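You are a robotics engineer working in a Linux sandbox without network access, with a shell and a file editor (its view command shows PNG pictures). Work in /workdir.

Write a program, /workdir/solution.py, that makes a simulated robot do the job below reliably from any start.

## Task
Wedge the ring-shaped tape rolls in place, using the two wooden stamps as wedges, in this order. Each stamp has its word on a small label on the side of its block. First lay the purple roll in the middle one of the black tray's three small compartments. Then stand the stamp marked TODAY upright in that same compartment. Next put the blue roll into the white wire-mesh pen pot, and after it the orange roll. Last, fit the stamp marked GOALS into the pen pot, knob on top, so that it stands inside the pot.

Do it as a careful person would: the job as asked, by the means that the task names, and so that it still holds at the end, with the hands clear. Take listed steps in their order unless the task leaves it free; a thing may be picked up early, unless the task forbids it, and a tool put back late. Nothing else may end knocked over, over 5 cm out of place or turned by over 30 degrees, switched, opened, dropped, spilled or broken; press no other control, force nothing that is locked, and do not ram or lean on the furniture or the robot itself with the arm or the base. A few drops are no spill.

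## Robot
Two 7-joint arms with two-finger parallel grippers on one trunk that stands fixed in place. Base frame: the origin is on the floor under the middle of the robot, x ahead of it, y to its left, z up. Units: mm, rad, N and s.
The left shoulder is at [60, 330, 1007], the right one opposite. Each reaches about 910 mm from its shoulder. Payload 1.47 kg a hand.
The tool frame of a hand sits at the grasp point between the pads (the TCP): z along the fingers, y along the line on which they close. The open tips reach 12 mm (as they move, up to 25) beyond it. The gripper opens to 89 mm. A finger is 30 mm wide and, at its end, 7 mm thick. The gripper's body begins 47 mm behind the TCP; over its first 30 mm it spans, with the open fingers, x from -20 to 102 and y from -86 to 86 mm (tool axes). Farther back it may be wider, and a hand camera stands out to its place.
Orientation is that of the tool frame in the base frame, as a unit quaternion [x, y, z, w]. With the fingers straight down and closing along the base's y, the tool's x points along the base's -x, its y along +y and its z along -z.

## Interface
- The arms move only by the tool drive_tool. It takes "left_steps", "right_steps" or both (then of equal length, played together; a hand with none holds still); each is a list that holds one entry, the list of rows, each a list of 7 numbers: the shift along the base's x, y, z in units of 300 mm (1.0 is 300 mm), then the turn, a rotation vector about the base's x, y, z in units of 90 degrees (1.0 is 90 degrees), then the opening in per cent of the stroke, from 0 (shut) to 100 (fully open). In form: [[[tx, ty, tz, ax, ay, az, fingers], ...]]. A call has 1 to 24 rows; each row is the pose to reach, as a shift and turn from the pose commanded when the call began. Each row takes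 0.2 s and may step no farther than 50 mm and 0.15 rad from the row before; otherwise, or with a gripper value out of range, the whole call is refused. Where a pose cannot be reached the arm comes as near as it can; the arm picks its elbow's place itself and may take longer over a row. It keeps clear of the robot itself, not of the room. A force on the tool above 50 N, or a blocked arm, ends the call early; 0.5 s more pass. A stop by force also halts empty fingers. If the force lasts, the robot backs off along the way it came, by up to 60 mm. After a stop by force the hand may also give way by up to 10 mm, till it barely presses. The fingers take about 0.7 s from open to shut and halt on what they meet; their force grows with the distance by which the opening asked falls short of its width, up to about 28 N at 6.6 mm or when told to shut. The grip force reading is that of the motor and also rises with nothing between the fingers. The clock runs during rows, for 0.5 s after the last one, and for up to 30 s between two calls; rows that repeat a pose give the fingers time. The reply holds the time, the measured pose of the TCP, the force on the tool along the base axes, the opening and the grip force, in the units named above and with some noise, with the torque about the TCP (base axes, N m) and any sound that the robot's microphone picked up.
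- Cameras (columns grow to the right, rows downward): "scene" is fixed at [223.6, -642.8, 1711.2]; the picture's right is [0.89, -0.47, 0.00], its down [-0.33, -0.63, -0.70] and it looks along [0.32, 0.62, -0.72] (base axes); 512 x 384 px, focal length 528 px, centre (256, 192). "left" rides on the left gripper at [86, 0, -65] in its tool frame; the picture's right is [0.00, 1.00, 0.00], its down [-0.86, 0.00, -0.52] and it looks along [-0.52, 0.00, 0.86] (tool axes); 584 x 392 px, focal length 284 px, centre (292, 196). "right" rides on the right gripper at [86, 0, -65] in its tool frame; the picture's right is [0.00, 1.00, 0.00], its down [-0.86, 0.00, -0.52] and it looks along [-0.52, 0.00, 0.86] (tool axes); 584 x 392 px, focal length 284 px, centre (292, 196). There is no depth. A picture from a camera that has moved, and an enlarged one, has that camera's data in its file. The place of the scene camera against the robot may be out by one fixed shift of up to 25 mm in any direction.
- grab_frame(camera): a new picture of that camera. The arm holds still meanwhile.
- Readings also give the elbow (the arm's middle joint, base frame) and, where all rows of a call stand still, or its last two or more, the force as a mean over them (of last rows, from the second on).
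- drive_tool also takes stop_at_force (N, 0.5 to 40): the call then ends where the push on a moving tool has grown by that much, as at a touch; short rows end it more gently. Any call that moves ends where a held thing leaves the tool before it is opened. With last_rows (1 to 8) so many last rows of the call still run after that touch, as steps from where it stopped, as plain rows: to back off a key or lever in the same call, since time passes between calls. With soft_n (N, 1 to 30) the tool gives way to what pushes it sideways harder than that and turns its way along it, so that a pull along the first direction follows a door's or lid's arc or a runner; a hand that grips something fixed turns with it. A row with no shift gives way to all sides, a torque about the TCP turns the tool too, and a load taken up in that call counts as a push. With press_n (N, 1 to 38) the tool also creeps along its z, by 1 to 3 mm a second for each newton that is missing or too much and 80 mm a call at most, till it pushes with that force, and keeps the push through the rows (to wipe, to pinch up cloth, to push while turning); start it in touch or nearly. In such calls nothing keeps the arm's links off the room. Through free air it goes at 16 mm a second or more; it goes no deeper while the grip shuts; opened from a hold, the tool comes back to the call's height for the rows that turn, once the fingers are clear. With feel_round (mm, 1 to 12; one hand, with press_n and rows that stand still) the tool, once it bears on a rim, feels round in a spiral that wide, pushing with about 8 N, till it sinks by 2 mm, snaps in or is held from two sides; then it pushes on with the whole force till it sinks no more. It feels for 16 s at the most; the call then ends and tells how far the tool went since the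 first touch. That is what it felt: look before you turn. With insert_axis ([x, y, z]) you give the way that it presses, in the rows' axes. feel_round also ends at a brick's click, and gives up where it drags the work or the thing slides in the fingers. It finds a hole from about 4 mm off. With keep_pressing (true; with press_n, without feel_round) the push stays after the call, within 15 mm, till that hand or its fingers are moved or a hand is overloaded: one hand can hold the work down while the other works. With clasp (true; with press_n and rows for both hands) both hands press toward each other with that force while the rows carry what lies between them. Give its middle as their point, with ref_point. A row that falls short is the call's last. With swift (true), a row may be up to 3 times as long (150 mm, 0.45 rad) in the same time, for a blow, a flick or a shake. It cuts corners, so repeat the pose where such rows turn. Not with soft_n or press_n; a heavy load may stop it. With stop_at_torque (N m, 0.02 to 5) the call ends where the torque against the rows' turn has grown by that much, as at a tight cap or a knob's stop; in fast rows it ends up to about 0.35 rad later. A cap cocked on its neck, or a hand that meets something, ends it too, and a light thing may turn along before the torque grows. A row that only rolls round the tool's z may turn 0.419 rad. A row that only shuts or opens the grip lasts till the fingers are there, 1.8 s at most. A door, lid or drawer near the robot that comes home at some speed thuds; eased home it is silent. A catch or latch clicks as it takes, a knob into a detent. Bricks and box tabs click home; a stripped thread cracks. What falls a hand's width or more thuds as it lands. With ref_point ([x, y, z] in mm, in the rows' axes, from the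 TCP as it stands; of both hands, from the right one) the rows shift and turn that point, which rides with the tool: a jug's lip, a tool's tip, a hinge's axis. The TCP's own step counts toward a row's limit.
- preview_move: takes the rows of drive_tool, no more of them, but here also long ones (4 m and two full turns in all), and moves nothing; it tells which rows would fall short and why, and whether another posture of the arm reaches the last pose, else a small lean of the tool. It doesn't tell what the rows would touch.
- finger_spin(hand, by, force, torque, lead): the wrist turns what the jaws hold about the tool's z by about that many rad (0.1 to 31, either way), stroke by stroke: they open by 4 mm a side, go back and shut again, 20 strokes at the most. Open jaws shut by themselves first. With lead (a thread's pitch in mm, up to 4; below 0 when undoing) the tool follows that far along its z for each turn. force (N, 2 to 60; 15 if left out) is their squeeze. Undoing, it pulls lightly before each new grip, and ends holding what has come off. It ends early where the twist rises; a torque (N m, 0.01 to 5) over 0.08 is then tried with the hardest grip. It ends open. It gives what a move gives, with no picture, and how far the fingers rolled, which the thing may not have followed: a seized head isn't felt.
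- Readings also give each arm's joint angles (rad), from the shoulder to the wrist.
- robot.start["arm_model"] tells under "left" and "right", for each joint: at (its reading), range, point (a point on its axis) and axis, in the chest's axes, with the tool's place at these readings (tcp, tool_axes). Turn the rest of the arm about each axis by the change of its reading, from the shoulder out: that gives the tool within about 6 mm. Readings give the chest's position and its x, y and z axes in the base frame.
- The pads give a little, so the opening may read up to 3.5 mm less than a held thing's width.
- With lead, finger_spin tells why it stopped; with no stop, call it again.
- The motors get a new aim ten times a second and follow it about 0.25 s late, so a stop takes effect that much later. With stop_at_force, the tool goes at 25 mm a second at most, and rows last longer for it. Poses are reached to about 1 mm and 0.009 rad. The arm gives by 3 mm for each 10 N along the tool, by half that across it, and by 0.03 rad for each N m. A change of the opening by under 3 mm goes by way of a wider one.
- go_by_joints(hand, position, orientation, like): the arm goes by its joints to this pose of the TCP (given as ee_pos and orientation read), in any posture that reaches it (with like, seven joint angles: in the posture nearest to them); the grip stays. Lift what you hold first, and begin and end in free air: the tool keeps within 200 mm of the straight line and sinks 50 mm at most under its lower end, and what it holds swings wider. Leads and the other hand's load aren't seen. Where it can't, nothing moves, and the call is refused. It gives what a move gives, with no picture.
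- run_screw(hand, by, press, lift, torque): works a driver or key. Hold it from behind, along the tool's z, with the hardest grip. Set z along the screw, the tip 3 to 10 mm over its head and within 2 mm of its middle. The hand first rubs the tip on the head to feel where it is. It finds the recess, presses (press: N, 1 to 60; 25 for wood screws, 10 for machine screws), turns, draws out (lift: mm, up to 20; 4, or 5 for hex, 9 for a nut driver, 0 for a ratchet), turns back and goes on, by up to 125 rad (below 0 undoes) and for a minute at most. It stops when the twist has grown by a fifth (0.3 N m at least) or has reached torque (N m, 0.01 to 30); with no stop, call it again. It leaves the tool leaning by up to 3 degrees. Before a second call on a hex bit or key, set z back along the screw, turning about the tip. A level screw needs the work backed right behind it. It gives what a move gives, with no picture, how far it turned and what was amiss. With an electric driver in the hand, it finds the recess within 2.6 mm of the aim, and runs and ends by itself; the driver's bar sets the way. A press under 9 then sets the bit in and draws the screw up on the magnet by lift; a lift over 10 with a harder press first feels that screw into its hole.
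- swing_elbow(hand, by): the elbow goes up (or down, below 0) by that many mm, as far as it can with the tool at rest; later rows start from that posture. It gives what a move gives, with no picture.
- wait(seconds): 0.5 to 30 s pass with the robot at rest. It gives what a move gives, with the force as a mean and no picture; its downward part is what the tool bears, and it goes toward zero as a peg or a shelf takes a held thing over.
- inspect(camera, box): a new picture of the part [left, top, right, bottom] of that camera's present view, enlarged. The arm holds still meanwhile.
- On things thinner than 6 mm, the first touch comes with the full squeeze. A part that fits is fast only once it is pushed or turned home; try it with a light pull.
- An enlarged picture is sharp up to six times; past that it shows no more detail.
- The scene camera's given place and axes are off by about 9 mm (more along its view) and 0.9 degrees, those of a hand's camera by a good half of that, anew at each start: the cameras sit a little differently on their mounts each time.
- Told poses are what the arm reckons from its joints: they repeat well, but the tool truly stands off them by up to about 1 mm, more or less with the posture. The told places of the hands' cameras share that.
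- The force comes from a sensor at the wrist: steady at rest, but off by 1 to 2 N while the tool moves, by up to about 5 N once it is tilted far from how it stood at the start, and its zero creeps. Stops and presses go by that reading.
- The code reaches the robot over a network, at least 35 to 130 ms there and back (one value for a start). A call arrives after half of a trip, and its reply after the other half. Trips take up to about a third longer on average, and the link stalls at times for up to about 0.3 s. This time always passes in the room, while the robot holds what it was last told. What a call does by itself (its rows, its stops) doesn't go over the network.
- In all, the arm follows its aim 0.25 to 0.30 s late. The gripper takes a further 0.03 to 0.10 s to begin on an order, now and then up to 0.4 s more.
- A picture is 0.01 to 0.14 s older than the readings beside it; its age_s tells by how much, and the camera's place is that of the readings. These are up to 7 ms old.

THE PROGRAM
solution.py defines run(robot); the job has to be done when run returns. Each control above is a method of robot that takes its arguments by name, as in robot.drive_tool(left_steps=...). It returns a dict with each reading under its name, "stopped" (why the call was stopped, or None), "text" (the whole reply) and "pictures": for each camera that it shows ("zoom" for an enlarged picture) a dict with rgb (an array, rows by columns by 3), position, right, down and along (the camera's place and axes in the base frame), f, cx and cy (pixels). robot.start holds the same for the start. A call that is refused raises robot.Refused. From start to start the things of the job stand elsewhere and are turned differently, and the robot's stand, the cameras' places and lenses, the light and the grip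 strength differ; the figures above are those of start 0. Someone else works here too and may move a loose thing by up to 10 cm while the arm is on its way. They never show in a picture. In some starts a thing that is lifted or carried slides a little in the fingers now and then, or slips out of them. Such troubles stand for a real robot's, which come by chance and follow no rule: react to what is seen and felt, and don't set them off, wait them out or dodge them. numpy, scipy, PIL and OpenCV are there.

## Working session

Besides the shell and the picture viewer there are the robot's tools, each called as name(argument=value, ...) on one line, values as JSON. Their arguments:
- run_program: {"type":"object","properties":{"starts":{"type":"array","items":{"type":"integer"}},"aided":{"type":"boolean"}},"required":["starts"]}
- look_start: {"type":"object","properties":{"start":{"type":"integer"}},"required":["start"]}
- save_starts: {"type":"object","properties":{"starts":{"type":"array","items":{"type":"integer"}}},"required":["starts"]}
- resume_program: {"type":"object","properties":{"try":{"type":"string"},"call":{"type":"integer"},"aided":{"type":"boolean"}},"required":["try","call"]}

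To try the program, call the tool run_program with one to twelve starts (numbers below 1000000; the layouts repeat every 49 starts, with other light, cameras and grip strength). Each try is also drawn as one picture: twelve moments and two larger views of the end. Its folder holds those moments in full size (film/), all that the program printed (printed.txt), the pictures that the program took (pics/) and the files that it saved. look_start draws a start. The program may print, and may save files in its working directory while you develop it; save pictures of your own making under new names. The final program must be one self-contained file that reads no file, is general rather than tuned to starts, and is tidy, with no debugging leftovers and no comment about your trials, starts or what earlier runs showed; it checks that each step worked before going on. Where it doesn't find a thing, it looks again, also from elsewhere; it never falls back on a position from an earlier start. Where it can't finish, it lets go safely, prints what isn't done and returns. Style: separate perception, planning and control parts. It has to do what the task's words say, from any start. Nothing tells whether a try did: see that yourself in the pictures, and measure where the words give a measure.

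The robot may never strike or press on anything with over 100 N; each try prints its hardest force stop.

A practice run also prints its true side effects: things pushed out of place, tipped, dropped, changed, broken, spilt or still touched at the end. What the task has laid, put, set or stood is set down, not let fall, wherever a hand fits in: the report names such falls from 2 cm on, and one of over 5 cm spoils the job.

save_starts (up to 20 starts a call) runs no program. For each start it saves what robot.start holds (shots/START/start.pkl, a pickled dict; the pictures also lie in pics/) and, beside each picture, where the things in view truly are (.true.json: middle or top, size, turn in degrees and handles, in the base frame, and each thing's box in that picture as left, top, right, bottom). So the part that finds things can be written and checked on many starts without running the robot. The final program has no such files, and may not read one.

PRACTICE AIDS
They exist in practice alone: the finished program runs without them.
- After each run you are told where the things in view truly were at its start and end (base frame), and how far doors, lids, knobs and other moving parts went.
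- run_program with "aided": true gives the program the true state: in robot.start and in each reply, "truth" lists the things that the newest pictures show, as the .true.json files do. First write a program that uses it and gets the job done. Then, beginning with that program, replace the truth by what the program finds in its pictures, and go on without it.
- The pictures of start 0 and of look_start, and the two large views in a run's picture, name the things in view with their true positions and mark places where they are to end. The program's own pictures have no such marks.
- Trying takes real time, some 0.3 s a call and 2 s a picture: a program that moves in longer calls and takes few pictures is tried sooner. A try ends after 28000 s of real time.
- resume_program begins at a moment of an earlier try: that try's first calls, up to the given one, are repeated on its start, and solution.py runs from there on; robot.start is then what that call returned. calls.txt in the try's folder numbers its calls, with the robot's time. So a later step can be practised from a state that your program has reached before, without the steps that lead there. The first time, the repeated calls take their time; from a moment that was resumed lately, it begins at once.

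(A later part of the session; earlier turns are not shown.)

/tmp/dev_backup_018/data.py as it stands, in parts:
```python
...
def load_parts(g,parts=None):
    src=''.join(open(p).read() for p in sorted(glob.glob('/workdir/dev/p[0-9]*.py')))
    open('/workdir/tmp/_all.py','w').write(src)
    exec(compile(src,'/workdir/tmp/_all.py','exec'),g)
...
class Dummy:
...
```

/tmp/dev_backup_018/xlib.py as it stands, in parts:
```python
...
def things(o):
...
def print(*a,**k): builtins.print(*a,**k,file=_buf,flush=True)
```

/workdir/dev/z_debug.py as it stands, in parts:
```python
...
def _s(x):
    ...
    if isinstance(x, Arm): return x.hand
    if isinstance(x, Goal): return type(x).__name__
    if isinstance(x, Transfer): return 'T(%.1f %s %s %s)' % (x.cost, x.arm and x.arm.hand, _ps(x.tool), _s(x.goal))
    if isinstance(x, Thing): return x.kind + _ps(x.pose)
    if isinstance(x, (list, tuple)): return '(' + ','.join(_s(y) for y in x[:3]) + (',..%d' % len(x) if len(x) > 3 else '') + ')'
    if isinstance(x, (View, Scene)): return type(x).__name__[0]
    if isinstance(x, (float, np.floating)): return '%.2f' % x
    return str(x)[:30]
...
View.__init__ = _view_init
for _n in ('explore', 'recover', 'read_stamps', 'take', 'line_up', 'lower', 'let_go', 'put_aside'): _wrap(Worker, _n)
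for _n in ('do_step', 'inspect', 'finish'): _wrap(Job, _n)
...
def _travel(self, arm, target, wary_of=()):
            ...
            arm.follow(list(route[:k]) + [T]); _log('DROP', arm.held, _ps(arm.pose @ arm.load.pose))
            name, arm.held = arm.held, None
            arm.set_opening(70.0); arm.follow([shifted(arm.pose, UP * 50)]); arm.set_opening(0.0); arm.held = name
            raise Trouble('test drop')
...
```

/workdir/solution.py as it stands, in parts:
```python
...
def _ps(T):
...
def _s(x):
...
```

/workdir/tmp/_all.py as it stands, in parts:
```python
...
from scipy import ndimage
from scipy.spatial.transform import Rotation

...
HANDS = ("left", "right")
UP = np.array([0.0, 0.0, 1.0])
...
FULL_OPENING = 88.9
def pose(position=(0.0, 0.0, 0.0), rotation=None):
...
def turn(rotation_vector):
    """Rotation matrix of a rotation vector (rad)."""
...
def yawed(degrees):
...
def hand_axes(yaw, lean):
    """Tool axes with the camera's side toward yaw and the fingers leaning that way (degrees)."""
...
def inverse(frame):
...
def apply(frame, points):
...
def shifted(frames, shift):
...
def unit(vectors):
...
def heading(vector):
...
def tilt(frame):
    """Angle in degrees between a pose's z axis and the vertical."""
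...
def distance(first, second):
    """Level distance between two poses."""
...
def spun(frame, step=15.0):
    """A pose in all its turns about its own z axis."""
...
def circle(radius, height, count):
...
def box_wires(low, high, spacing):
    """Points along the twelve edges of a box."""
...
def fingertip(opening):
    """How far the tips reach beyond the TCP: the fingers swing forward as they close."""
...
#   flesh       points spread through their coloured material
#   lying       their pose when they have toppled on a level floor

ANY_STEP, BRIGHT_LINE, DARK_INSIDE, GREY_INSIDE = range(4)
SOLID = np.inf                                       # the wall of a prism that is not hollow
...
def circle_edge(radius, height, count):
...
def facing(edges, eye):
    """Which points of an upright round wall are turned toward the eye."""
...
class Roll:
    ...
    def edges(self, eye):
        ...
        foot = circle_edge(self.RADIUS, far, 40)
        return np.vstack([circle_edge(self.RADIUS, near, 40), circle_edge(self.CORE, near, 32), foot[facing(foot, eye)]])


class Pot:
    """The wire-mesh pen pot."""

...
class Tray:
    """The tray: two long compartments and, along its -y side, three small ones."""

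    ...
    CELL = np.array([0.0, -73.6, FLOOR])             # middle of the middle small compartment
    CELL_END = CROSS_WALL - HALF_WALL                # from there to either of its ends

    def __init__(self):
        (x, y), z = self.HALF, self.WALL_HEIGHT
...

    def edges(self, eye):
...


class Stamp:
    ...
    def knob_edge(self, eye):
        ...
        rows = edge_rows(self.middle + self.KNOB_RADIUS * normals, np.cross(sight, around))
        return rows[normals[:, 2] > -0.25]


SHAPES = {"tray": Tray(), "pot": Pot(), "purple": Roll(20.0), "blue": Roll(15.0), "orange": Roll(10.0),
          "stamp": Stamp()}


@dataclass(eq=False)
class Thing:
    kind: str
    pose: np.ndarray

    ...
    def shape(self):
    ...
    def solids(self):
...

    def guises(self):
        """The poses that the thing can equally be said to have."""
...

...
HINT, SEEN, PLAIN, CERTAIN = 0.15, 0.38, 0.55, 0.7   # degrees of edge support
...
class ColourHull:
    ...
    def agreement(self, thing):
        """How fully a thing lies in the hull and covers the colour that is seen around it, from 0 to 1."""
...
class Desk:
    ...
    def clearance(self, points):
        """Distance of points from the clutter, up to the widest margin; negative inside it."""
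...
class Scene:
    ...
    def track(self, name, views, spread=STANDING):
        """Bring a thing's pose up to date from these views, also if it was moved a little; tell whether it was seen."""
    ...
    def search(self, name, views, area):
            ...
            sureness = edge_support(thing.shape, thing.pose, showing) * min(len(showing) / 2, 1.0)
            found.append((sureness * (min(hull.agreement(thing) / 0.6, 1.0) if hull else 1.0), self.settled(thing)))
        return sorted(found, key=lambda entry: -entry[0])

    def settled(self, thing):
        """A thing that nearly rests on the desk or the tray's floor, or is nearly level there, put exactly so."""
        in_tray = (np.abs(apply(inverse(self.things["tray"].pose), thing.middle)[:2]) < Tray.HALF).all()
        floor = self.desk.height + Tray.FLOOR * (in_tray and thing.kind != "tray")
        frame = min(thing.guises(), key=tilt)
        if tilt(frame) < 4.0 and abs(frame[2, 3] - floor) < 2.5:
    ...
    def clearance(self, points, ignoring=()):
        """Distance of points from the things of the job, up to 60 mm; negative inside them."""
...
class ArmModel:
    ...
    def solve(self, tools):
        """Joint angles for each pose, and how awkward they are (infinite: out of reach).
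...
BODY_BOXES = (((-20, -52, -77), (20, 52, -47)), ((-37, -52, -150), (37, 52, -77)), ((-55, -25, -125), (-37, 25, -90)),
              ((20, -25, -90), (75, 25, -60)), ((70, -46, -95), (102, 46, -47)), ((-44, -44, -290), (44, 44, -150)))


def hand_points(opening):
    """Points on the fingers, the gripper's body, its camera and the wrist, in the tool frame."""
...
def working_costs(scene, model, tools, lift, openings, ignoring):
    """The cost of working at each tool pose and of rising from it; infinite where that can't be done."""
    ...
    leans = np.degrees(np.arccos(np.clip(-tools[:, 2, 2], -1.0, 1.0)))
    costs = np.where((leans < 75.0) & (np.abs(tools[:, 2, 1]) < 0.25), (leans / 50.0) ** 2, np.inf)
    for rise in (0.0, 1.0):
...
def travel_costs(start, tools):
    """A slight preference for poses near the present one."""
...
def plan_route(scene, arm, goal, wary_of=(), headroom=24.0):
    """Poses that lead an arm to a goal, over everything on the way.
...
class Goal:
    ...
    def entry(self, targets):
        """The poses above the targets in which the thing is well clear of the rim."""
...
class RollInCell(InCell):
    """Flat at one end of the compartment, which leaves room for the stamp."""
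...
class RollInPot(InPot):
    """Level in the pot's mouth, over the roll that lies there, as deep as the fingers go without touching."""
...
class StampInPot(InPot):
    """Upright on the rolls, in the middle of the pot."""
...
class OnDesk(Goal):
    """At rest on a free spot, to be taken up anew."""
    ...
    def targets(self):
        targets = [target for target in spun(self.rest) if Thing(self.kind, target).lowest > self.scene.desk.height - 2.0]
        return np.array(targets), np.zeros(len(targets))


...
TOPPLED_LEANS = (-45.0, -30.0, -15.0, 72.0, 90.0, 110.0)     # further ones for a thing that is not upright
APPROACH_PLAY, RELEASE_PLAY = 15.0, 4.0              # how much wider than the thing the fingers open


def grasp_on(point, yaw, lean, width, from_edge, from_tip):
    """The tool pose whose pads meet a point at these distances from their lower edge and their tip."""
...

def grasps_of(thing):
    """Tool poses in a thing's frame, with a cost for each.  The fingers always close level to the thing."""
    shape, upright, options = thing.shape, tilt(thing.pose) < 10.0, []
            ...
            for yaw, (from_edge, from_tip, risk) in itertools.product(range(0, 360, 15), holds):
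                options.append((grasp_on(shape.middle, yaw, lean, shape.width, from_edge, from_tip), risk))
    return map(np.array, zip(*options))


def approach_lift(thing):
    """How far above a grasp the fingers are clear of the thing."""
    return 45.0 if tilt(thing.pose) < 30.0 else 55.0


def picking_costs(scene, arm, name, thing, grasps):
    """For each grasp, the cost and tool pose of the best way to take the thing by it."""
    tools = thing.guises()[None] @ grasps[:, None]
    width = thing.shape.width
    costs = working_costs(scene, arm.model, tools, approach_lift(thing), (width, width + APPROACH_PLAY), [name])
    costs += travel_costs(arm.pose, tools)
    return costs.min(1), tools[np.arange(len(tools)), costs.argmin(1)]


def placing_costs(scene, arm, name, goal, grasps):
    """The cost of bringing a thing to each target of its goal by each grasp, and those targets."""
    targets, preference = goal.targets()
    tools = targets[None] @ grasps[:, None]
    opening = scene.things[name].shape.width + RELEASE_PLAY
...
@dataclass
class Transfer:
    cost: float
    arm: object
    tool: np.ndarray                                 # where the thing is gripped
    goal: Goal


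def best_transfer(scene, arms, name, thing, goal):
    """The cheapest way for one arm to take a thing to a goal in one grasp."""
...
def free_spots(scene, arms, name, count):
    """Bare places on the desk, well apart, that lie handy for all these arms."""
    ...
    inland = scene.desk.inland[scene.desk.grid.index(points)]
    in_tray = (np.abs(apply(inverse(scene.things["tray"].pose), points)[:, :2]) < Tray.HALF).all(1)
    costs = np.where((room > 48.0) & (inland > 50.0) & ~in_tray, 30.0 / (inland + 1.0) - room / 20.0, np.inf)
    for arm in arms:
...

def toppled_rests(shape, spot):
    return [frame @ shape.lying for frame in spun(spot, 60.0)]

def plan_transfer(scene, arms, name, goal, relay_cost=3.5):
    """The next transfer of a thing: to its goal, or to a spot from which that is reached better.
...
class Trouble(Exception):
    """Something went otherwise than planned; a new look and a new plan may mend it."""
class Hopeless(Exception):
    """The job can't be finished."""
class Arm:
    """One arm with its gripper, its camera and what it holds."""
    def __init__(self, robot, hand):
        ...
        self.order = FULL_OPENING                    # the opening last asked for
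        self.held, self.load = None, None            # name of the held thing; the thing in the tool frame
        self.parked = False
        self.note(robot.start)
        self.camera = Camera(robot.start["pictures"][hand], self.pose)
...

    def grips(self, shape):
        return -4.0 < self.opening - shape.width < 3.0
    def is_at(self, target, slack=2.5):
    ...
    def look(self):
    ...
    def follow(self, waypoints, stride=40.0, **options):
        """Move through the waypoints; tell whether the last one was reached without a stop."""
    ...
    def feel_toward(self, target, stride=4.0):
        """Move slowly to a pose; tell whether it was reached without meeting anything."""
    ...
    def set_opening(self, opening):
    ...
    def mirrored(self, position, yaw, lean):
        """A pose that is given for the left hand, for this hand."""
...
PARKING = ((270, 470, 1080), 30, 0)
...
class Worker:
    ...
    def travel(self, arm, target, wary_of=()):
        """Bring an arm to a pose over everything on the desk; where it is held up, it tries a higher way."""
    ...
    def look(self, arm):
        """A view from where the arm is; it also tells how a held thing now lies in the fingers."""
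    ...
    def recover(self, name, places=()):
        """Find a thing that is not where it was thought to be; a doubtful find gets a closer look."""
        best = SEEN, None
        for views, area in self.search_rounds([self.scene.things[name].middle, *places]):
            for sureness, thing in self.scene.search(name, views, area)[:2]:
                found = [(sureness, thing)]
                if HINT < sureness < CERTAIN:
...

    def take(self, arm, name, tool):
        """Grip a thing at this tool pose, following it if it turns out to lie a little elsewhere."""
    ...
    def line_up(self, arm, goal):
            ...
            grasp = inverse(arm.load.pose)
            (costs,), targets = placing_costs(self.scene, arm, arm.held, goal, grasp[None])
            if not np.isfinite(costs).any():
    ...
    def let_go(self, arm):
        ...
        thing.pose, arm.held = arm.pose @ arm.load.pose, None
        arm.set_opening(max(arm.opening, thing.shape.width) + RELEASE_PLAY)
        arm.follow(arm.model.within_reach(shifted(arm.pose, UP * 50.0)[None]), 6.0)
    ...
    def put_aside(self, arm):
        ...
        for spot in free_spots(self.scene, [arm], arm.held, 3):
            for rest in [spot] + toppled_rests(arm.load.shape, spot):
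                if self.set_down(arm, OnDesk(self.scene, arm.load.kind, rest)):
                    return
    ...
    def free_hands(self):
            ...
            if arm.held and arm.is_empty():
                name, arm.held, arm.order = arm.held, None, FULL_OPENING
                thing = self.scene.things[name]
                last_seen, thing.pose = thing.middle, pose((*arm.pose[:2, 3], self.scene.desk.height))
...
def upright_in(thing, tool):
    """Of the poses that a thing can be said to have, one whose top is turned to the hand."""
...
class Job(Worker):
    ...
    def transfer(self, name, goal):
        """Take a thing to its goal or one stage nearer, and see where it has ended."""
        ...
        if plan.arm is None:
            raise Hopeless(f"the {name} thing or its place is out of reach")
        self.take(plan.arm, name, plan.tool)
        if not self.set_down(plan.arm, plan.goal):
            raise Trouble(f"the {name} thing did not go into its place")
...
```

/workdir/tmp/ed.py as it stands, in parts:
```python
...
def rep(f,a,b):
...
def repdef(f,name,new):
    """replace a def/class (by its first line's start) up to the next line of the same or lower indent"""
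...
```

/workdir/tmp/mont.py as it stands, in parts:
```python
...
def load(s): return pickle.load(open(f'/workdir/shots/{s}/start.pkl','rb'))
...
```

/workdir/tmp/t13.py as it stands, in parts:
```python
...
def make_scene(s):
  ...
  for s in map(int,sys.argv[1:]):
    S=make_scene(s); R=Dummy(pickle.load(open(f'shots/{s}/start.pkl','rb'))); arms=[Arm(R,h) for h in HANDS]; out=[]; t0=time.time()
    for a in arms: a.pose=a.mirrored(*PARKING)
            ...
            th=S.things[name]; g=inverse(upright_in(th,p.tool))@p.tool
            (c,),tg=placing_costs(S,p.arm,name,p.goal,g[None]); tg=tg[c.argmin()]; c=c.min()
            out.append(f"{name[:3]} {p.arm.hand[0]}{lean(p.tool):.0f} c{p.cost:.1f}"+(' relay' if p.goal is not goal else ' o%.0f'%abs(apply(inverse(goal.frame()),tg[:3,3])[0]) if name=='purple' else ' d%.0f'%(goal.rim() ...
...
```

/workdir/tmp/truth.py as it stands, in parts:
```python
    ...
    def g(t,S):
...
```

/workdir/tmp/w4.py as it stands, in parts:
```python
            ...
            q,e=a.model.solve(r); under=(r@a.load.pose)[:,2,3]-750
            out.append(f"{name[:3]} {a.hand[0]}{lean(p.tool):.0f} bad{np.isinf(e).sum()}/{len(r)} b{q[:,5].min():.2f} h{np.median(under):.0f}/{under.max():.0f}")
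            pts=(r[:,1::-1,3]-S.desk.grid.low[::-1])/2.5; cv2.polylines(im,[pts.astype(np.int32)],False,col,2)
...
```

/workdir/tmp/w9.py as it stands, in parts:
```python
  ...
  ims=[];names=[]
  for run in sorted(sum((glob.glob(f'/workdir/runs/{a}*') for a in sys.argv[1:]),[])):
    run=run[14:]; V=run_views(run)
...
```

View /workdir/tmp/v.png

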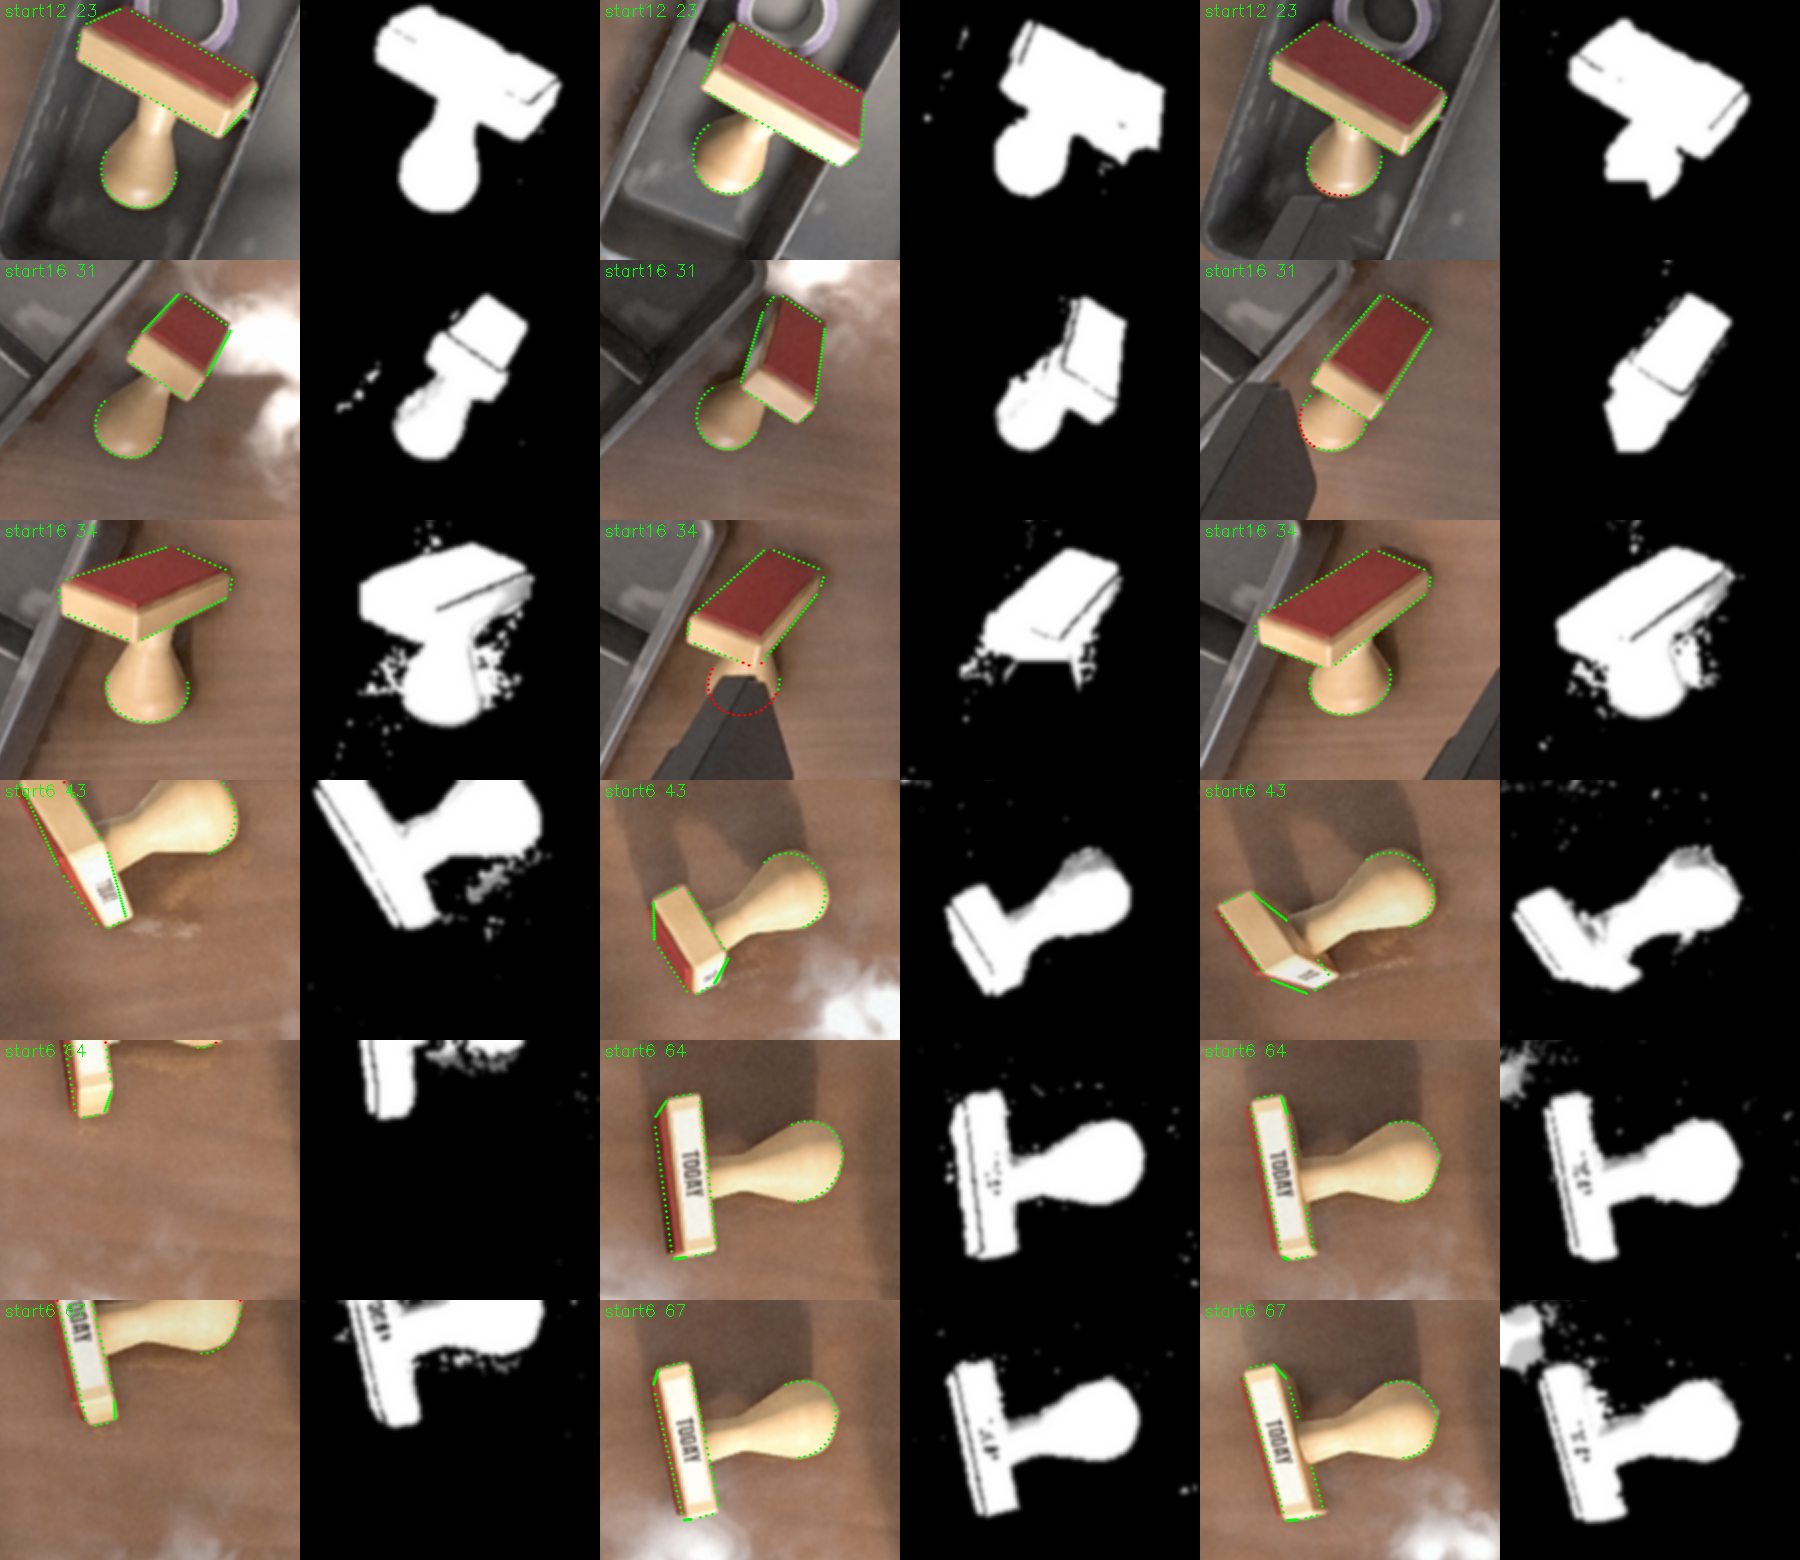

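```bash
cd /workdir && ls runs | tail -32 | tr '\n' ' '; sed -i "s#glob.glob(f'/workdir/runs/{a}\*')#[p[:-10] for p in glob.glob(f'/workdir/runs/{a}*/views.pkl')]#" tmp/w9.py && python3 tmp/w9.py 018 017 016 015
```

```text
007_start6 008_start20 009_start20 009_start3 010_start0 010_start1 010_start25 010_start3 010_start31 010_start9 011_start20 012_start20 013_start10 013_start11 013_start12 013_start13 013_start14 013_start15 013_start2 013_start4 013_start5 013_start6 013_start7 013_start8 014_start5 015_start11 016_start5 017_start11 018_start12 018_start16 018_start17 018_start6 018_start12 23 TODAY [(0.73, 0.91, 642, 70, 769, 118), (np.float64(0.13), 0.31, 759, -199, 767, 140), (np.float64(0.05), 0.3, 771, -182, 791, 144)] 1.6
018_start16 16 purple [(0.88, 0.67, 716, -120, 764, 0), (0.85, 0.6, 717, -120, 760, 0)] 1.3
018_start16 31 TODAY [(0.68, 0.87, 650, -190, 765, 109), (np.float64(0.16), 0.35, 868, -262, 825, 135), (np.float64(0.06), 0.25, 893, -275, 766, 162)] 2.6
018_start16 34 TODAY [(0.76, 0.83, 651, -191, 765, 109), (np.float64(0.26), 0.57, 535, -434, 765, 152), (np.float64(0.24), 0.55, 516, -408, 760, 137)] 2.6
018_start17 16 purple [(0.85, 0.64, 640, -109, 763, 0), (np.float64(0.59), 0.56, 640, -109, 759, 0)] 1.0
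018_start17 31 TODAY [(0.71, 0.85, 615, -277, 810, 0), (0.71, 0.85, 615, -277, 810, 0), (0.26, 0.69, 599, -277, 765, 143), (np.float64(0.14), 0.32, 444, -86, 838, 62), (np.float64(0.0), 0.0, 753, -132, 810, 0)] 2.4
018_start17 50 orange [(np.float64(0.67), 0.49, 641, 310, 754, 0), (np.float64(0.32), 0.44, 717, 134, 767, 61), (np.float64(0.25), 0.41, 565, 142, 791, 64), (np.float64(0.24), 0.4, 632, 133, 771, 66)] 3.3
018_start6 16 purple [(0.84, 0.6, 691, -131, 775, 48), (np.float64(0.26), 0.38, 692, -129, 759, 0)] 1.4
018_start6 21 purple [(0.85, 0.66, 710, -37, 763, 0), (np.float64(0.75), 0.58, 709, -37, 759, 0)] 1.5
018_start6 36 TODAY [(np.float64(0.17), 0.55, 651, -306, 765, 150), (np.float64(0.15), 0.48, 659, -321, 810, 0), (np.float64(0.15), 0.28, 731, -201, 809, 137), (np.float64(0.11), 0.4, 553, -425, 772, 139), (np.float64(0.0), 0.14, 670, -356, 810, 0)] 2.7
018_start6 39 TODAY [(0.29, 0.68, 660, -308, 774, 126), (np.float64(0.14), 0.32, 412, -154, 787, 87), (np.float64(0.1), 0.33, 554, -434, 765, 169), (np.float64(0.0), 0.0, 603, -422, 810, 0)] 2.3
018_start6 43 TODAY [(0.73, 0.86, 670, -354, 765, 108), (0.25, 0.69, 557, -434, 765, 147), (np.float64(0.0), 0.0, 741, -486, 810, 0)] 2.7
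018_start6 47 TODAY [(np.float64(0.38), 0.55, 970, -589, 808, 110), (np.float64(0.33), 0.55, 941, -571, 825, 96), (np.float64(0.17), 0.51, 913, -554, 837, 66)] 2.6
018_start6 64 TODAY [(0.68, 0.88, 729, -370, 766, 90), (0.28, 0.7, 556, -435, 762, 165), (0.27, 0.61, 547, -480, 769, 106), (np.float64(0.0), 0.02, 800, -249, 810, 0)] 2.5
018_start6 67 TODAY [(0.74, 0.84, 729, -370, 765, 87), (np.float64(0.28), 0.51, 778, -202, 769, 134), (0.26, 0.65, 556, -433, 762, 164)] 2.5
018_start6 87 orange [(np.float64(0.62), 0.45, 568, 426, 754, 0), (np.float64(0.62), 0.45, 568, 426, 754, 0), (np.float64(0.38), 0.45, 676, 469, 770, 88), (np.float64(0.26), 0.44, 696, 305, 773, 81)] 2.7
```

```bash
cd /workdir && cat > tmp/e32.py <<'EOF'
from ed import *
rep('p4','hull.agreement(thing) / 0.6, 1.0)','hull.agreement(thing) / 0.55, 1.0)')
rep('p0','from scipy.spatial.transform import Rotation','from scipy.spatial import ConvexHull\nfrom scipy.spatial.transform import Rotation')
rep('p2','''#   lying       their pose when they have toppled on a level floor
''','''#   lying       their pose when they have toppled on a level floor
#   pinches()   other places to hold them than the usual one: (width, closing axes, points between the pads)
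''')
rep('p2','''        return np.vstack([circle_edge(self.RADIUS, near, 40), circle_edge(self.CORE, near, 32), foot[facing(foot, eye)]])
''','''        return np.vstack([circle_edge(self.RADIUS, near, 40), circle_edge(self.CORE, near, 32), foot[facing(foot, eye)]])

    def pinches(self, upward):
        return [(self.height, [UP], [self.middle + 15.0 * unit(upward * [1.0, 1.0, 0.0])])]
''')
rep('p2','''    CELL_END = CROSS_WALL - HALF_WALL                # from there to either of its ends
''','''    CELL_END = CROSS_WALL - HALF_WALL                # from there to either of its ends
    MIDDLES = np.array([(-94.5, -73.6), (0.0, -73.6), (94.5, -73.6), (0.0, 3.7), (0.0, 77.3)])     # of all compartments
''')
rep('p2','''        return rows[normals[:, 2] > -0.25]
''','''        return rows[normals[:, 2] > -0.25]

    def pinches(self, upward):
        """The knob from any side, and the block across its width, its length or its thickness."""
        (x, y), z = self.HALF, (self.FOOT + self.SHOULDER) / 2
        level = unit(np.cross(upward, UP))
        return [(self.width, circle(1.0, 0.0, 24)[:12] @ [level, np.cross(upward, level), upward], [self.middle]),
                (2 * y, [(0, 1, 0)], [(along, 0, z) for along in (5 - x, 0, x - 5)]),
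                (2 * x, [(1, 0, 0)], [(0, across, z) for across in (5 - y, 0, y - 5)]),
                (self.SHOULDER, [UP], [(along, across, self.SHOULDER / 2) for along in (-22, 0, 22) for across in (-y, y)])]
''')
rep('p2','''    def guises(self):''','''    def gaps(self, points):
        """About how far points are outside the thing; negative inside it."""
        sides = [ConvexHull(solid).equations for solid in self.solids()]
        return np.min([(points @ planes[:, :3].T + planes[:, 3]).max(-1) for planes in sides], 0)

    def guises(self):''')

rep('p5','''        targets = [target for target in spun(self.rest) if Thing(self.kind, target).lowest > self.scene.desk.height - 2.0]
''','''        targets = [target for target in spun(self.rest)
                   if abs(Thing(self.kind, target).lowest - self.scene.desk.height) < 2.0]
''')
rep('p5','''APPROACH_PLAY, RELEASE_PLAY = 15.0, 4.0              # how much wider than the thing the fingers open
''','''PLAYS = ((15.0, 0.0), (7.0, 5.0))                    # how much wider than the thing the fingers open, and its cost
RELEASE_PLAY = 4.0
RELAY_COST = 3.5                                     # of setting a thing down on the way


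@dataclass
class Grasps:
    """Tool poses in a thing's frame that share one opening, with a cost for each."""

    width: float
    play: float
    tools: np.ndarray
    costs: np.ndarray
''')
rep('p5','''def grasps_of(thing):
    """Tool poses in a thing's frame, with a cost for each.  The fingers always close level to the thing."""''',
'''def usual_grasps(thing):
    """Across a roll's width or round a stamp's knob, with the fingers closing level to the thing."""''')
rep('p5','''                options.append((grasp_on(shape.middle, yaw, lean, shape.width, from_edge, from_tip), risk))
    return map(np.array, zip(*options))
''','''                options.append((grasp_on(shape.middle, yaw, lean, shape.width, from_edge, from_tip), risk))
    tools, costs = map(np.array, zip(*options))
    return [Grasps(shape.width, play, tools, costs + cost) for play, cost in PLAYS]


def pinch_grasps(thing):
    """Any way to pinch a toppled thing from above, in which the fingers touch it only where they close on it."""
    for (width, axes, points), (play, cost) in itertools.product(thing.shape.pinches(thing.pose[2, :3]), PLAYS):
        tools, costs = [], []
        for closing, point, side, lean, from_tip in itertools.product(
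                np.array(axes) @ thing.pose[:3, :3].T, apply(thing.pose, points), (-1, 1), (-15, 5, 25, 45), (6.0, 11.0)):
            if abs(closing[2]) < ASLANT:
                upright = hand_axes(heading(side * closing) + 90.0, lean)
                rotation = turn(np.cross(upright[:, 1], side * closing)) @ upright
                tools.append(pose(point - rotation[:, 2] * (fingertip(width) - from_tip), rotation))
                costs.append(cost + 12.0 / from_tip)
        stages = [(width + 3.0, 0.0)] + [(width + play, rise) for rise in (0.0, 10.0, 22.0, 36.0)]
        free = np.array([all(thing.gaps(apply(tool, hand_points(opening)) + UP * rise).min() > 0.3
                             for opening, rise in stages) for tool in tools], bool)
        if free.any():
            yield Grasps(width, play, inverse(thing.pose) @ np.array(tools)[free], np.array(costs)[free])
''')
rep('p5','''(np.abs(tools[:, 2, 1]) < 0.25), (leans''','''(np.abs(tools[:, 2, 1]) < ASLANT), (leans''')
rep('p5','''def hand_points(opening):''','''ASLANT = 0.33                                        # the steepest slope of the line on which the fingers close


def hand_points(opening):''')
rep('p5','''(44, 44, -150)))


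ASLANT''','''(44, 44, -150)))
ASLANT''')
repdef('p5','def picking_costs','''
def picking_costs(scene, arm, name, thing, grasps):
    """For each grasp, the cost and tool pose of the best way to take the thing by it."""
    tools = thing.guises()[None] @ grasps.tools[:, None]
    openings = grasps.width, grasps.width + grasps.play
    costs = working_costs(scene, arm.model, tools, approach_lift(thing), openings, [name]) + travel_costs(arm.pose, tools)
    return grasps.costs + costs.min(1), tools[np.arange(len(tools)), costs.argmin(1)]
''')
repdef('p5','def placing_costs','''
def placing_costs(scene, arm, name, goal, grasps, width):
    """The cost of bringing a thing to each target of its goal by each grasp, and those targets."""
    targets, preference = goal.targets()
    tools = targets[None] @ grasps[:, None]
    lifts = (goal.entry(targets) - targets)[:, 2, 3]
    costs = working_costs(scene, arm.model, tools, lifts, (width + RELEASE_PLAY,), [name]) + preference
    return costs + (travel_costs(arm.pose, tools) if arm.held else 0.0), targets
''')
repdef('p5','class Transfer','''
class Transfer:
    cost: float = np.inf
    arm: object = None
    grasps: Grasps = None
    tool: np.ndarray = None                          # where the thing is gripped
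    goal: Goal = None
''')
repdef('p5','def best_transfer','''
def best_transfer(scene, arms, name, thing, goal, choices=None):
    """The cheapest way for one arm to take a thing to a goal in one grasp."""
    best = Transfer()
    for grasps, arm in itertools.product(choices or usual_grasps(thing), arms):
        if grasps.costs.min() + 2.0 < best.cost:
            costs, tools = picking_costs(scene, arm, name, thing, grasps)
            able = costs < best.cost
            costs[able] += placing_costs(scene, arm, name, goal, grasps.tools[able], grasps.width)[0].min(1)
            if costs.min() < best.cost:
                best = Transfer(costs.min(), arm, grasps, tools[costs.argmin()], goal)
    return best
''')
repdef('p5','def toppled_rests','''
def toppled_rests(thing, spot):
    """Poses on a spot, facing all ways, in which a thing lies as it does now; and those into which it then sinks."""
    for frame in spun(spot, 60.0):
        sunk = frame @ thing.shape.lying
        turned = Thing(thing.kind, pose(rotation=yawed(heading(sunk[:, 2]) - heading(thing.pose[:, 2])) @ thing.pose[:3, :3]))
        centre = apply(turned.pose, thing.shape.flesh.mean(0))
        yield shifted(turned.pose, spot[:3, 3] - [*centre[:2], turned.lowest]), sunk
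''')
repdef('p5','def plan_transfer','''
def plan_transfer(scene, arms, name, goal):
    """The next transfer of a thing: to its goal, or to a spot from which that is reached better.

    A toppled thing that can't be stood up from where it lies is first laid down in the open, the right way round.
    """
    thing = scene.things[name]

    def by_way_of(rests, then, choices=None):
        nonlocal best
        for rest, sunk in rests:
            first = best_transfer(scene, arms, name, thing, OnDesk(scene, thing.kind, rest), choices)
            if first.cost + RELAY_COST < best.cost:
                first.cost += RELAY_COST + best_transfer(scene, arms, name, Thing(thing.kind, sunk), then).cost
                best = min(best, first, key=lambda transfer: transfer.cost)

    best, spots = best_transfer(scene, arms, name, thing, goal), free_spots(scene, arms, name, 3)
    if best.cost > 2.6 * RELAY_COST:
        by_way_of(zip(spots, spots), goal)
    if best.arm is None and tilt(thing.pose) > 10.0:
        choices = usual_grasps(thing) + list(pinch_grasps(thing))
        for spot in spots:
            if best.arm is None:
                by_way_of(toppled_rests(thing, spot), OnDesk(scene, thing.kind, spot), choices)
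    return best


def plan_drag(scene, arms, name):
    """An arm and two tool poses that drag a roll clear of the tray's walls, by a corner of the shut fingers in its hole."""
    roll, tray = scene.things[name], scene.things["tray"]
    if isinstance(roll.shape, Roll) and scene.in_tray(roll.middle):
        ways = Tray.MIDDLES - apply(inverse(tray.pose), roll.middle)[:2]
        way = tray.pose[:3, :2] @ ways[np.argmin(np.abs(ways) @ [1.0, 10.0])]
        way = unit(way) * (min(np.linalg.norm(way), 30.0) + 6.0)
        hole = apply(min(roll.guises(), key=tilt), UP * (roll.shape.height - 6.0))
        tools = np.array([grasp_on(hole, yaw, lean, 0.0, 0.0, 0.0) for yaw in range(0, 360, 15) for lean in (20, 30, 42)])
        tools = np.stack([tools, shifted(tools, way)], 1)
        costs = np.array([working_costs(scene, arm.model, tools, 50.0, (0.0,), [name]).sum(1) for arm in arms])
        if np.isfinite(costs).any():
            arm, index = np.unravel_index(costs.argmin(), costs.shape)
            return arms[arm], *tools[index]
    return None
''')
rep('p5','''    in_tray = (np.abs(apply(inverse(scene.things["tray"].pose), points)[:, :2]) < Tray.HALF).all(1)
    costs = np.where((room > 48.0) & (inland > 50.0) & ~in_tray,''','''    costs = np.where((room > 48.0) & (inland > 50.0) & ~scene.in_tray(points),''')
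rep('p4','''        in_tray = (np.abs(apply(inverse(self.things["tray"].pose), thing.middle)[:2]) < Tray.HALF).all()
        floor = self.desk.height + Tray.FLOOR * (in_tray and thing.kind != "tray")
''','''        floor = self.desk.height + Tray.FLOOR * (thing.kind != "tray" and self.in_tray(thing.middle))
''')
rep('p4','''    def settled(self, thing):''','''    def in_tray(self, points):
        return (np.abs(apply(inverse(self.things["tray"].pose), points)[..., :2]) < Tray.HALF).all(-1)

    def settled(self, thing):''')
# ---------------- control
rep('p6','''        self.held, self.load = None, None            # name of the held thing; the thing in the tool frame
''','''        self.held, self.load = None, None            # name of the held thing; the thing in the tool frame
        self.width = 0.0                             # its width between the pads
''')
repdef('p6','def grips','')
repdef('p6','def take(','''
    def take(self, arm, name, tool, grasps):
        """Grip a thing at this tool pose, following it if it turns out to lie a little elsewhere."""
        thing = self.scene.things[name]
        planned, lift = thing.pose, UP * approach_lift(thing)
        arm.order = grasps.width + grasps.play
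        self.travel(arm, shifted(tool, lift))
        for _ in range(3):
            before = thing.middle
            if not self.scene.track(name, [self.look(arm)]):
                self.recover(name)
                raise Trouble(f"the {name} thing was not in its place")
            if distance(thing.pose, planned) > 8.0:
                raise Trouble(f"the {name} thing was moved")
            tool = shifted(tool, thing.middle - before)
            if arm.is_at(shifted(tool, lift)):
                break
            arm.follow([shifted(tool, lift)], 10.0)
        if arm.feel_toward(tool, 5.0):
            arm.set_opening(0.0)
        if arm.order > 0.0 or not -4.0 < arm.opening - grasps.width < 3.0:
            arm.set_opening(grasps.width + grasps.play)
            arm.follow([shifted(tool, lift)], 10.0)
            self.recover(name)
            raise Trouble(f"the grip on the {name} thing failed")
        guise = upright_in(thing, arm.pose)
        arm.held, arm.width, arm.load = name, grasps.width, Thing(thing.kind, inverse(arm.pose) @ guise)
        arm.load.pose[1, 3] = (inverse(tool) @ guise)[1, 3]       # the fingers centre it
        arm.follow([shifted(tool, UP * 24.0)], 8.0)
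        self.look(arm)

    def drag(self, arm, name, start, end):
        """Slide a roll along with the shut fingers, and see where it has ended."""
        arm.order = 0.0
        self.travel(arm, shifted(start, UP * 40.0))
        arm.feel_toward(start)
        arm.feel_toward(shifted(end, UP * (arm.pose[2, 3] - end[2, 3])), 3.0)
        arm.follow([shifted(arm.pose, UP * 50.0)], 8.0)
        self.recover(name)
''')
rep('p6','''goal, grasp[None])''','''goal, grasp[None], arm.width)''')
rep('p6','''max(arm.opening, thing.shape.width)''','''max(arm.opening, arm.width)''')
rep('p6','''            for rest in [spot] + toppled_rests(arm.load.shape, spot):
''','''            for rest, _ in [(spot, spot), *toppled_rests(Thing(arm.load.kind, arm.pose @ arm.load.pose), spot)]:
''')
rep('p6','''        best = SEEN, None
''','''        best = SEEN, None
        for arm in self.arms:
            arm.order = arm.order if arm.held else FULL_OPENING
''')
rep('p6','''                name, arm.held, arm.order = arm.held, None, FULL_OPENING
''','''                name, arm.held = arm.held, None
''')
rep('p6','''            raise Hopeless(f"the {name} thing or its place is out of reach")
        self.take(plan.arm, name, plan.tool)
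''','''            drag = plan_drag(self.scene, self.arms, name)
            if drag is None:
                raise Hopeless(f"the {name} thing or its place is out of reach")
            return self.drag(drag[0], name, *drag[1:])
        self.take(plan.arm, name, plan.tool, plan.grasps)
''')
rep('z_debug',"""x.arm and x.arm.hand, _ps(x.tool), _s(x.goal))""","""x.arm and '%s w%.0f+%.0f' % (x.arm.hand, x.grasps.width, x.grasps.play), _ps(x.tool), _s(x.goal))""")
rep('z_debug',"'let_go', 'put_aside')","'let_go', 'put_aside', 'drag')")
rep('z_debug',"if isinstance(x, (View, Scene)):","if isinstance(x, (View, Scene, Grasps)):")
EOF
cd tmp && python3 e32.py && cd .. && sed -i 's/p.goal,g\[None\])/p.goal,g[None],p.grasps.width)/' tmp/t13.py tmp/w6.py && cat > tmp/w6.py <<'EOF'
import sys; sys.path.insert(0,'/workdir/dev'); sys.path.insert(0,'/workdir/tmp')
from data import *
from t13 import make_scene, lean
rng=np.random.default_rng(1)
def dense(th):
    s=th.shape
    if isinstance(s,Roll): return apply(th.pose,np.vstack([circle(21,z,40) for z in np.linspace(0,s.height,5)]))
    return apply(th.pose,np.vstack([box_wires((-31,-15.2,0),(31,15.2,16),2.)]+[circle(r,z,24) for z,r in s.balls]+[circle(15.9*np.cos(a),60.8+15.9*np.sin(a),20) for a in (.3,.6,.9,1.2,1.5)]))
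mode=sys.argv[1]
for s in map(int,sys.argv[2:]):
  for trial in range(3):
    S=make_scene(s); R=Dummy(pickle.load(open(f'shots/{s}/start.pkl','rb'))); arms=[Arm(R,h) for h in HANDS]; out=[]; t0=time.time()
    for a in arms: a.pose=a.mirrored(*PARKING)
    if mode[0]=='s': name='GOALS'; S.contents['pot']=['blue','orange']; goal=StampInPot(S)
    else: name=['purple','blue','orange'][trial]; goal=RollInPot(S) if trial else RollInCell(S)
    th=S.things[name]; tray=mode[1]=='t'
    while True:
        p=apply(S.things['tray'].pose,[rng.uniform(-140,140),rng.uniform(-110,110),4]) if tray else np.array([rng.uniform(400,750),rng.uniform(-500,300),750])
        base=th.shape.lying if mode[2]=='A' else np.eye(4) if mode[2]=='F' else pose(rotation=turn([0,np.radians(108),0])) if mode[2]=='B' else pose(rotation=turn([np.radians(118),0,0]))
        th.pose=pose(p,yawed(rng.uniform(0,360)))@base; th.pose[2,3]+=p[2]-th.lowest
        c=S.clearance(dense(th)+[0,0,1.5],[name]); P=dense(th)
        if c.min()>0.5 and S.desk.inland[S.desk.grid.index(p)]>40 and S.desk.clearance(P).min()>3 and (tray or (not S.in_tray(p) and c.min()<30)) and (mode[2]!='F' or c[P[:,2]>p[2]+8].min()<9): break
    out.append(f'{apply(inverse(S.things["tray"].pose),th.middle)[:2].round()} H{heading(th.pose[:,2]):.0f}')
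    for k in range(4):
        p=plan_transfer(S,arms,name,goal)
        if p.arm is None:
            d=plan_drag(S,arms,name)
            if d is None: out.append('FAIL'); break
            w=(d[2]-d[1])[:3,3]; th.pose=shifted(th.pose,w-6*unit(w)); out.append(f'drag {d[0].hand[0]} {lean(d[1]):.0f}'); continue
        a=p.arm; g=inverse(upright_in(th,p.tool))@p.tool
        a.pose=shifted(p.tool,UP*25); a.held=name; a.load=Thing(th.kind,inverse(g)); a.opening=p.grasps.width
        (c,),tg=placing_costs(S,a,name,p.goal,g[None],p.grasps.width); tg=tg[c.argmin()]; c=c.min()
        r=plan_route(S,a,p.goal.entry(tg)@g,[p.goal.container]); q,e=a.model.solve(r)
        out.append(f"{a.hand[0]} w{p.grasps.width:.0f}+{p.grasps.play:.0f} {lean(p.tool):.0f}>{lean(tg@g):.0f} t{tilt(tg):.0f} c{p.cost:.1f}"+(f" bad{np.isinf(e).sum()}/{len(r)}" if np.isinf(e).any() else ''))
        a.pose=a.mirrored(*PARKING); a.held=None; th.pose=tg
        if tilt(tg)>112: th.pose=pose((*tg[:2,3],750),yawed(heading(tg[:,2])+90))@th.shape.lying
        if p.goal is goal: break
    print(mode,s,' | '.join(out),'%.0fs'%(time.time()-t0),flush=True)
EOF
export OMP_NUM_THREADS=1; (timeout 560 python3 tmp/w6.py stA 0 3 4 6 > tmp/o1.txt 2>&1 & timeout 560 python3 tmp/w6.py rtF 0 3 4 6 11 > tmp/o2.txt 2>&1; wait); cat tmp/o1.txt tmp/o2.txt
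```

```text
stA 0 [-83. -26.] H-180 | r w16+15 25>25 t90 c19.1 | r w31+15 26>64 t0 c18.1 | l w31+15 36>36 t0 c7.7 30s
stA 0 [-59.  -1.] H-84 | l w16+15 5>5 t90 c13.7 | l w31+15 26>64 t0 c17.9 | l w31+15 36>36 t0 c7.3 26s
stA 0 [-38.  20.] H111 | r w16+15 5>5 t90 c13.7 | r w31+15 26>64 t0 c18.2 | l w31+15 36>36 t0 c7.6 31s
stA 3 [-51.  68.] H104 | r w31+15 45>45 t0 c14.1 | l w31+15 0>0 t0 c2.3 8s
stA 3 [-52.  23.] H-77 | r w31+15 60>30 t0 c16.4 | l w31+15 0>0 t0 c2.3 7s
stA 3 [-64.   6.] H-171 | l w31+7 45>45 t0 c19.6 | l w31+15 0>0 t0 c2.3 8s
stA 4 [-21.  -9.] H-18 | l w16+15 15>15 t90 c13.9 | r w31+15 45>45 t0 c12.2 | l w31+15 0>0 t0 c2.4 21s
stA 4 [-99.  -7.] H-179 | l w16+15 15>15 t90 c13.7 | r w31+15 45>45 t0 c12.3 | l w31+15 0>0 t0 c2.4 21s
stA 4 [-49. -14.] H-168 | l w16+15 15>15 t90 c13.6 | r w31+15 45>45 t0 c12.2 | l w31+15 0>0 t0 c2.4 21s
stA 6 [ 16. -79.] H-15 | FAIL 23s
stA 6 [-82. -13.] H0 | r w16+15 45>45 t90 c22.6 | l w31+15 18>72 t0 c13.5 | l w31+15 0>0 t0 c2.3 18s
stA 6 [-5.  1.] H162 | r w31+7 45>45 t0 c19.1 | l w31+15 0>0 t0 c2.3 7s
rtF 0 [  4. -85.] H0 | l w42+15 20>20 t0 c9.9 5s
rtF 0 [-99.  70.] H0 | l w42+7 36>36 t0 c12.9 9s
rtF 0 [101.  83.] H0 | l w42+7 10>10 t0 c20.9 | l w42+15 36>36 t0 c7.3 5s
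rtF 3 [92. 85.] H0 | l w42+15 20>20 t0 c6.7 2s
rtF 3 [-38. -11.] H0 | l w42+15 10>10 t0 c4.6 3s
rtF 3 [-109.  -65.] H0 | drag l 20 | l w42+15 10>10 t0 c6.8 4s
rtF 4 [ -3. -63.] H0 | r w42+15 10>10 t0 c8.6 4s
rtF 4 [ 97. -83.] H0 | l w42+15 10>10 t0 c7.7 3s
rtF 4 [30. 67.] H0 | l w42+15 0>0 t0 c6.8 1s
rtF 6 [-104.  -61.] H0 | drag r 42 | r w42+15 44>44 t0 c12.7 12s
rtF 6 [ 20. -75.] H0 | drag l 20 | l w42+15 20>20 t0 c7.4 5s
rtF 6 [ 10. -11.] H0 | r w42+15 44>44 t0 c10.0 3s
rtF 11 [-108.   -7.] H0 | drag l 20 | r w42+15 0>0 t0 c4.9 8s
rtF 11 [-64.  17.] H0 | l w42+15 52>52 t0 c10.3 10s
rtF 11 [ 6. -5.] H0 | l w42+15 52>52 t0 c13.5 5s
```

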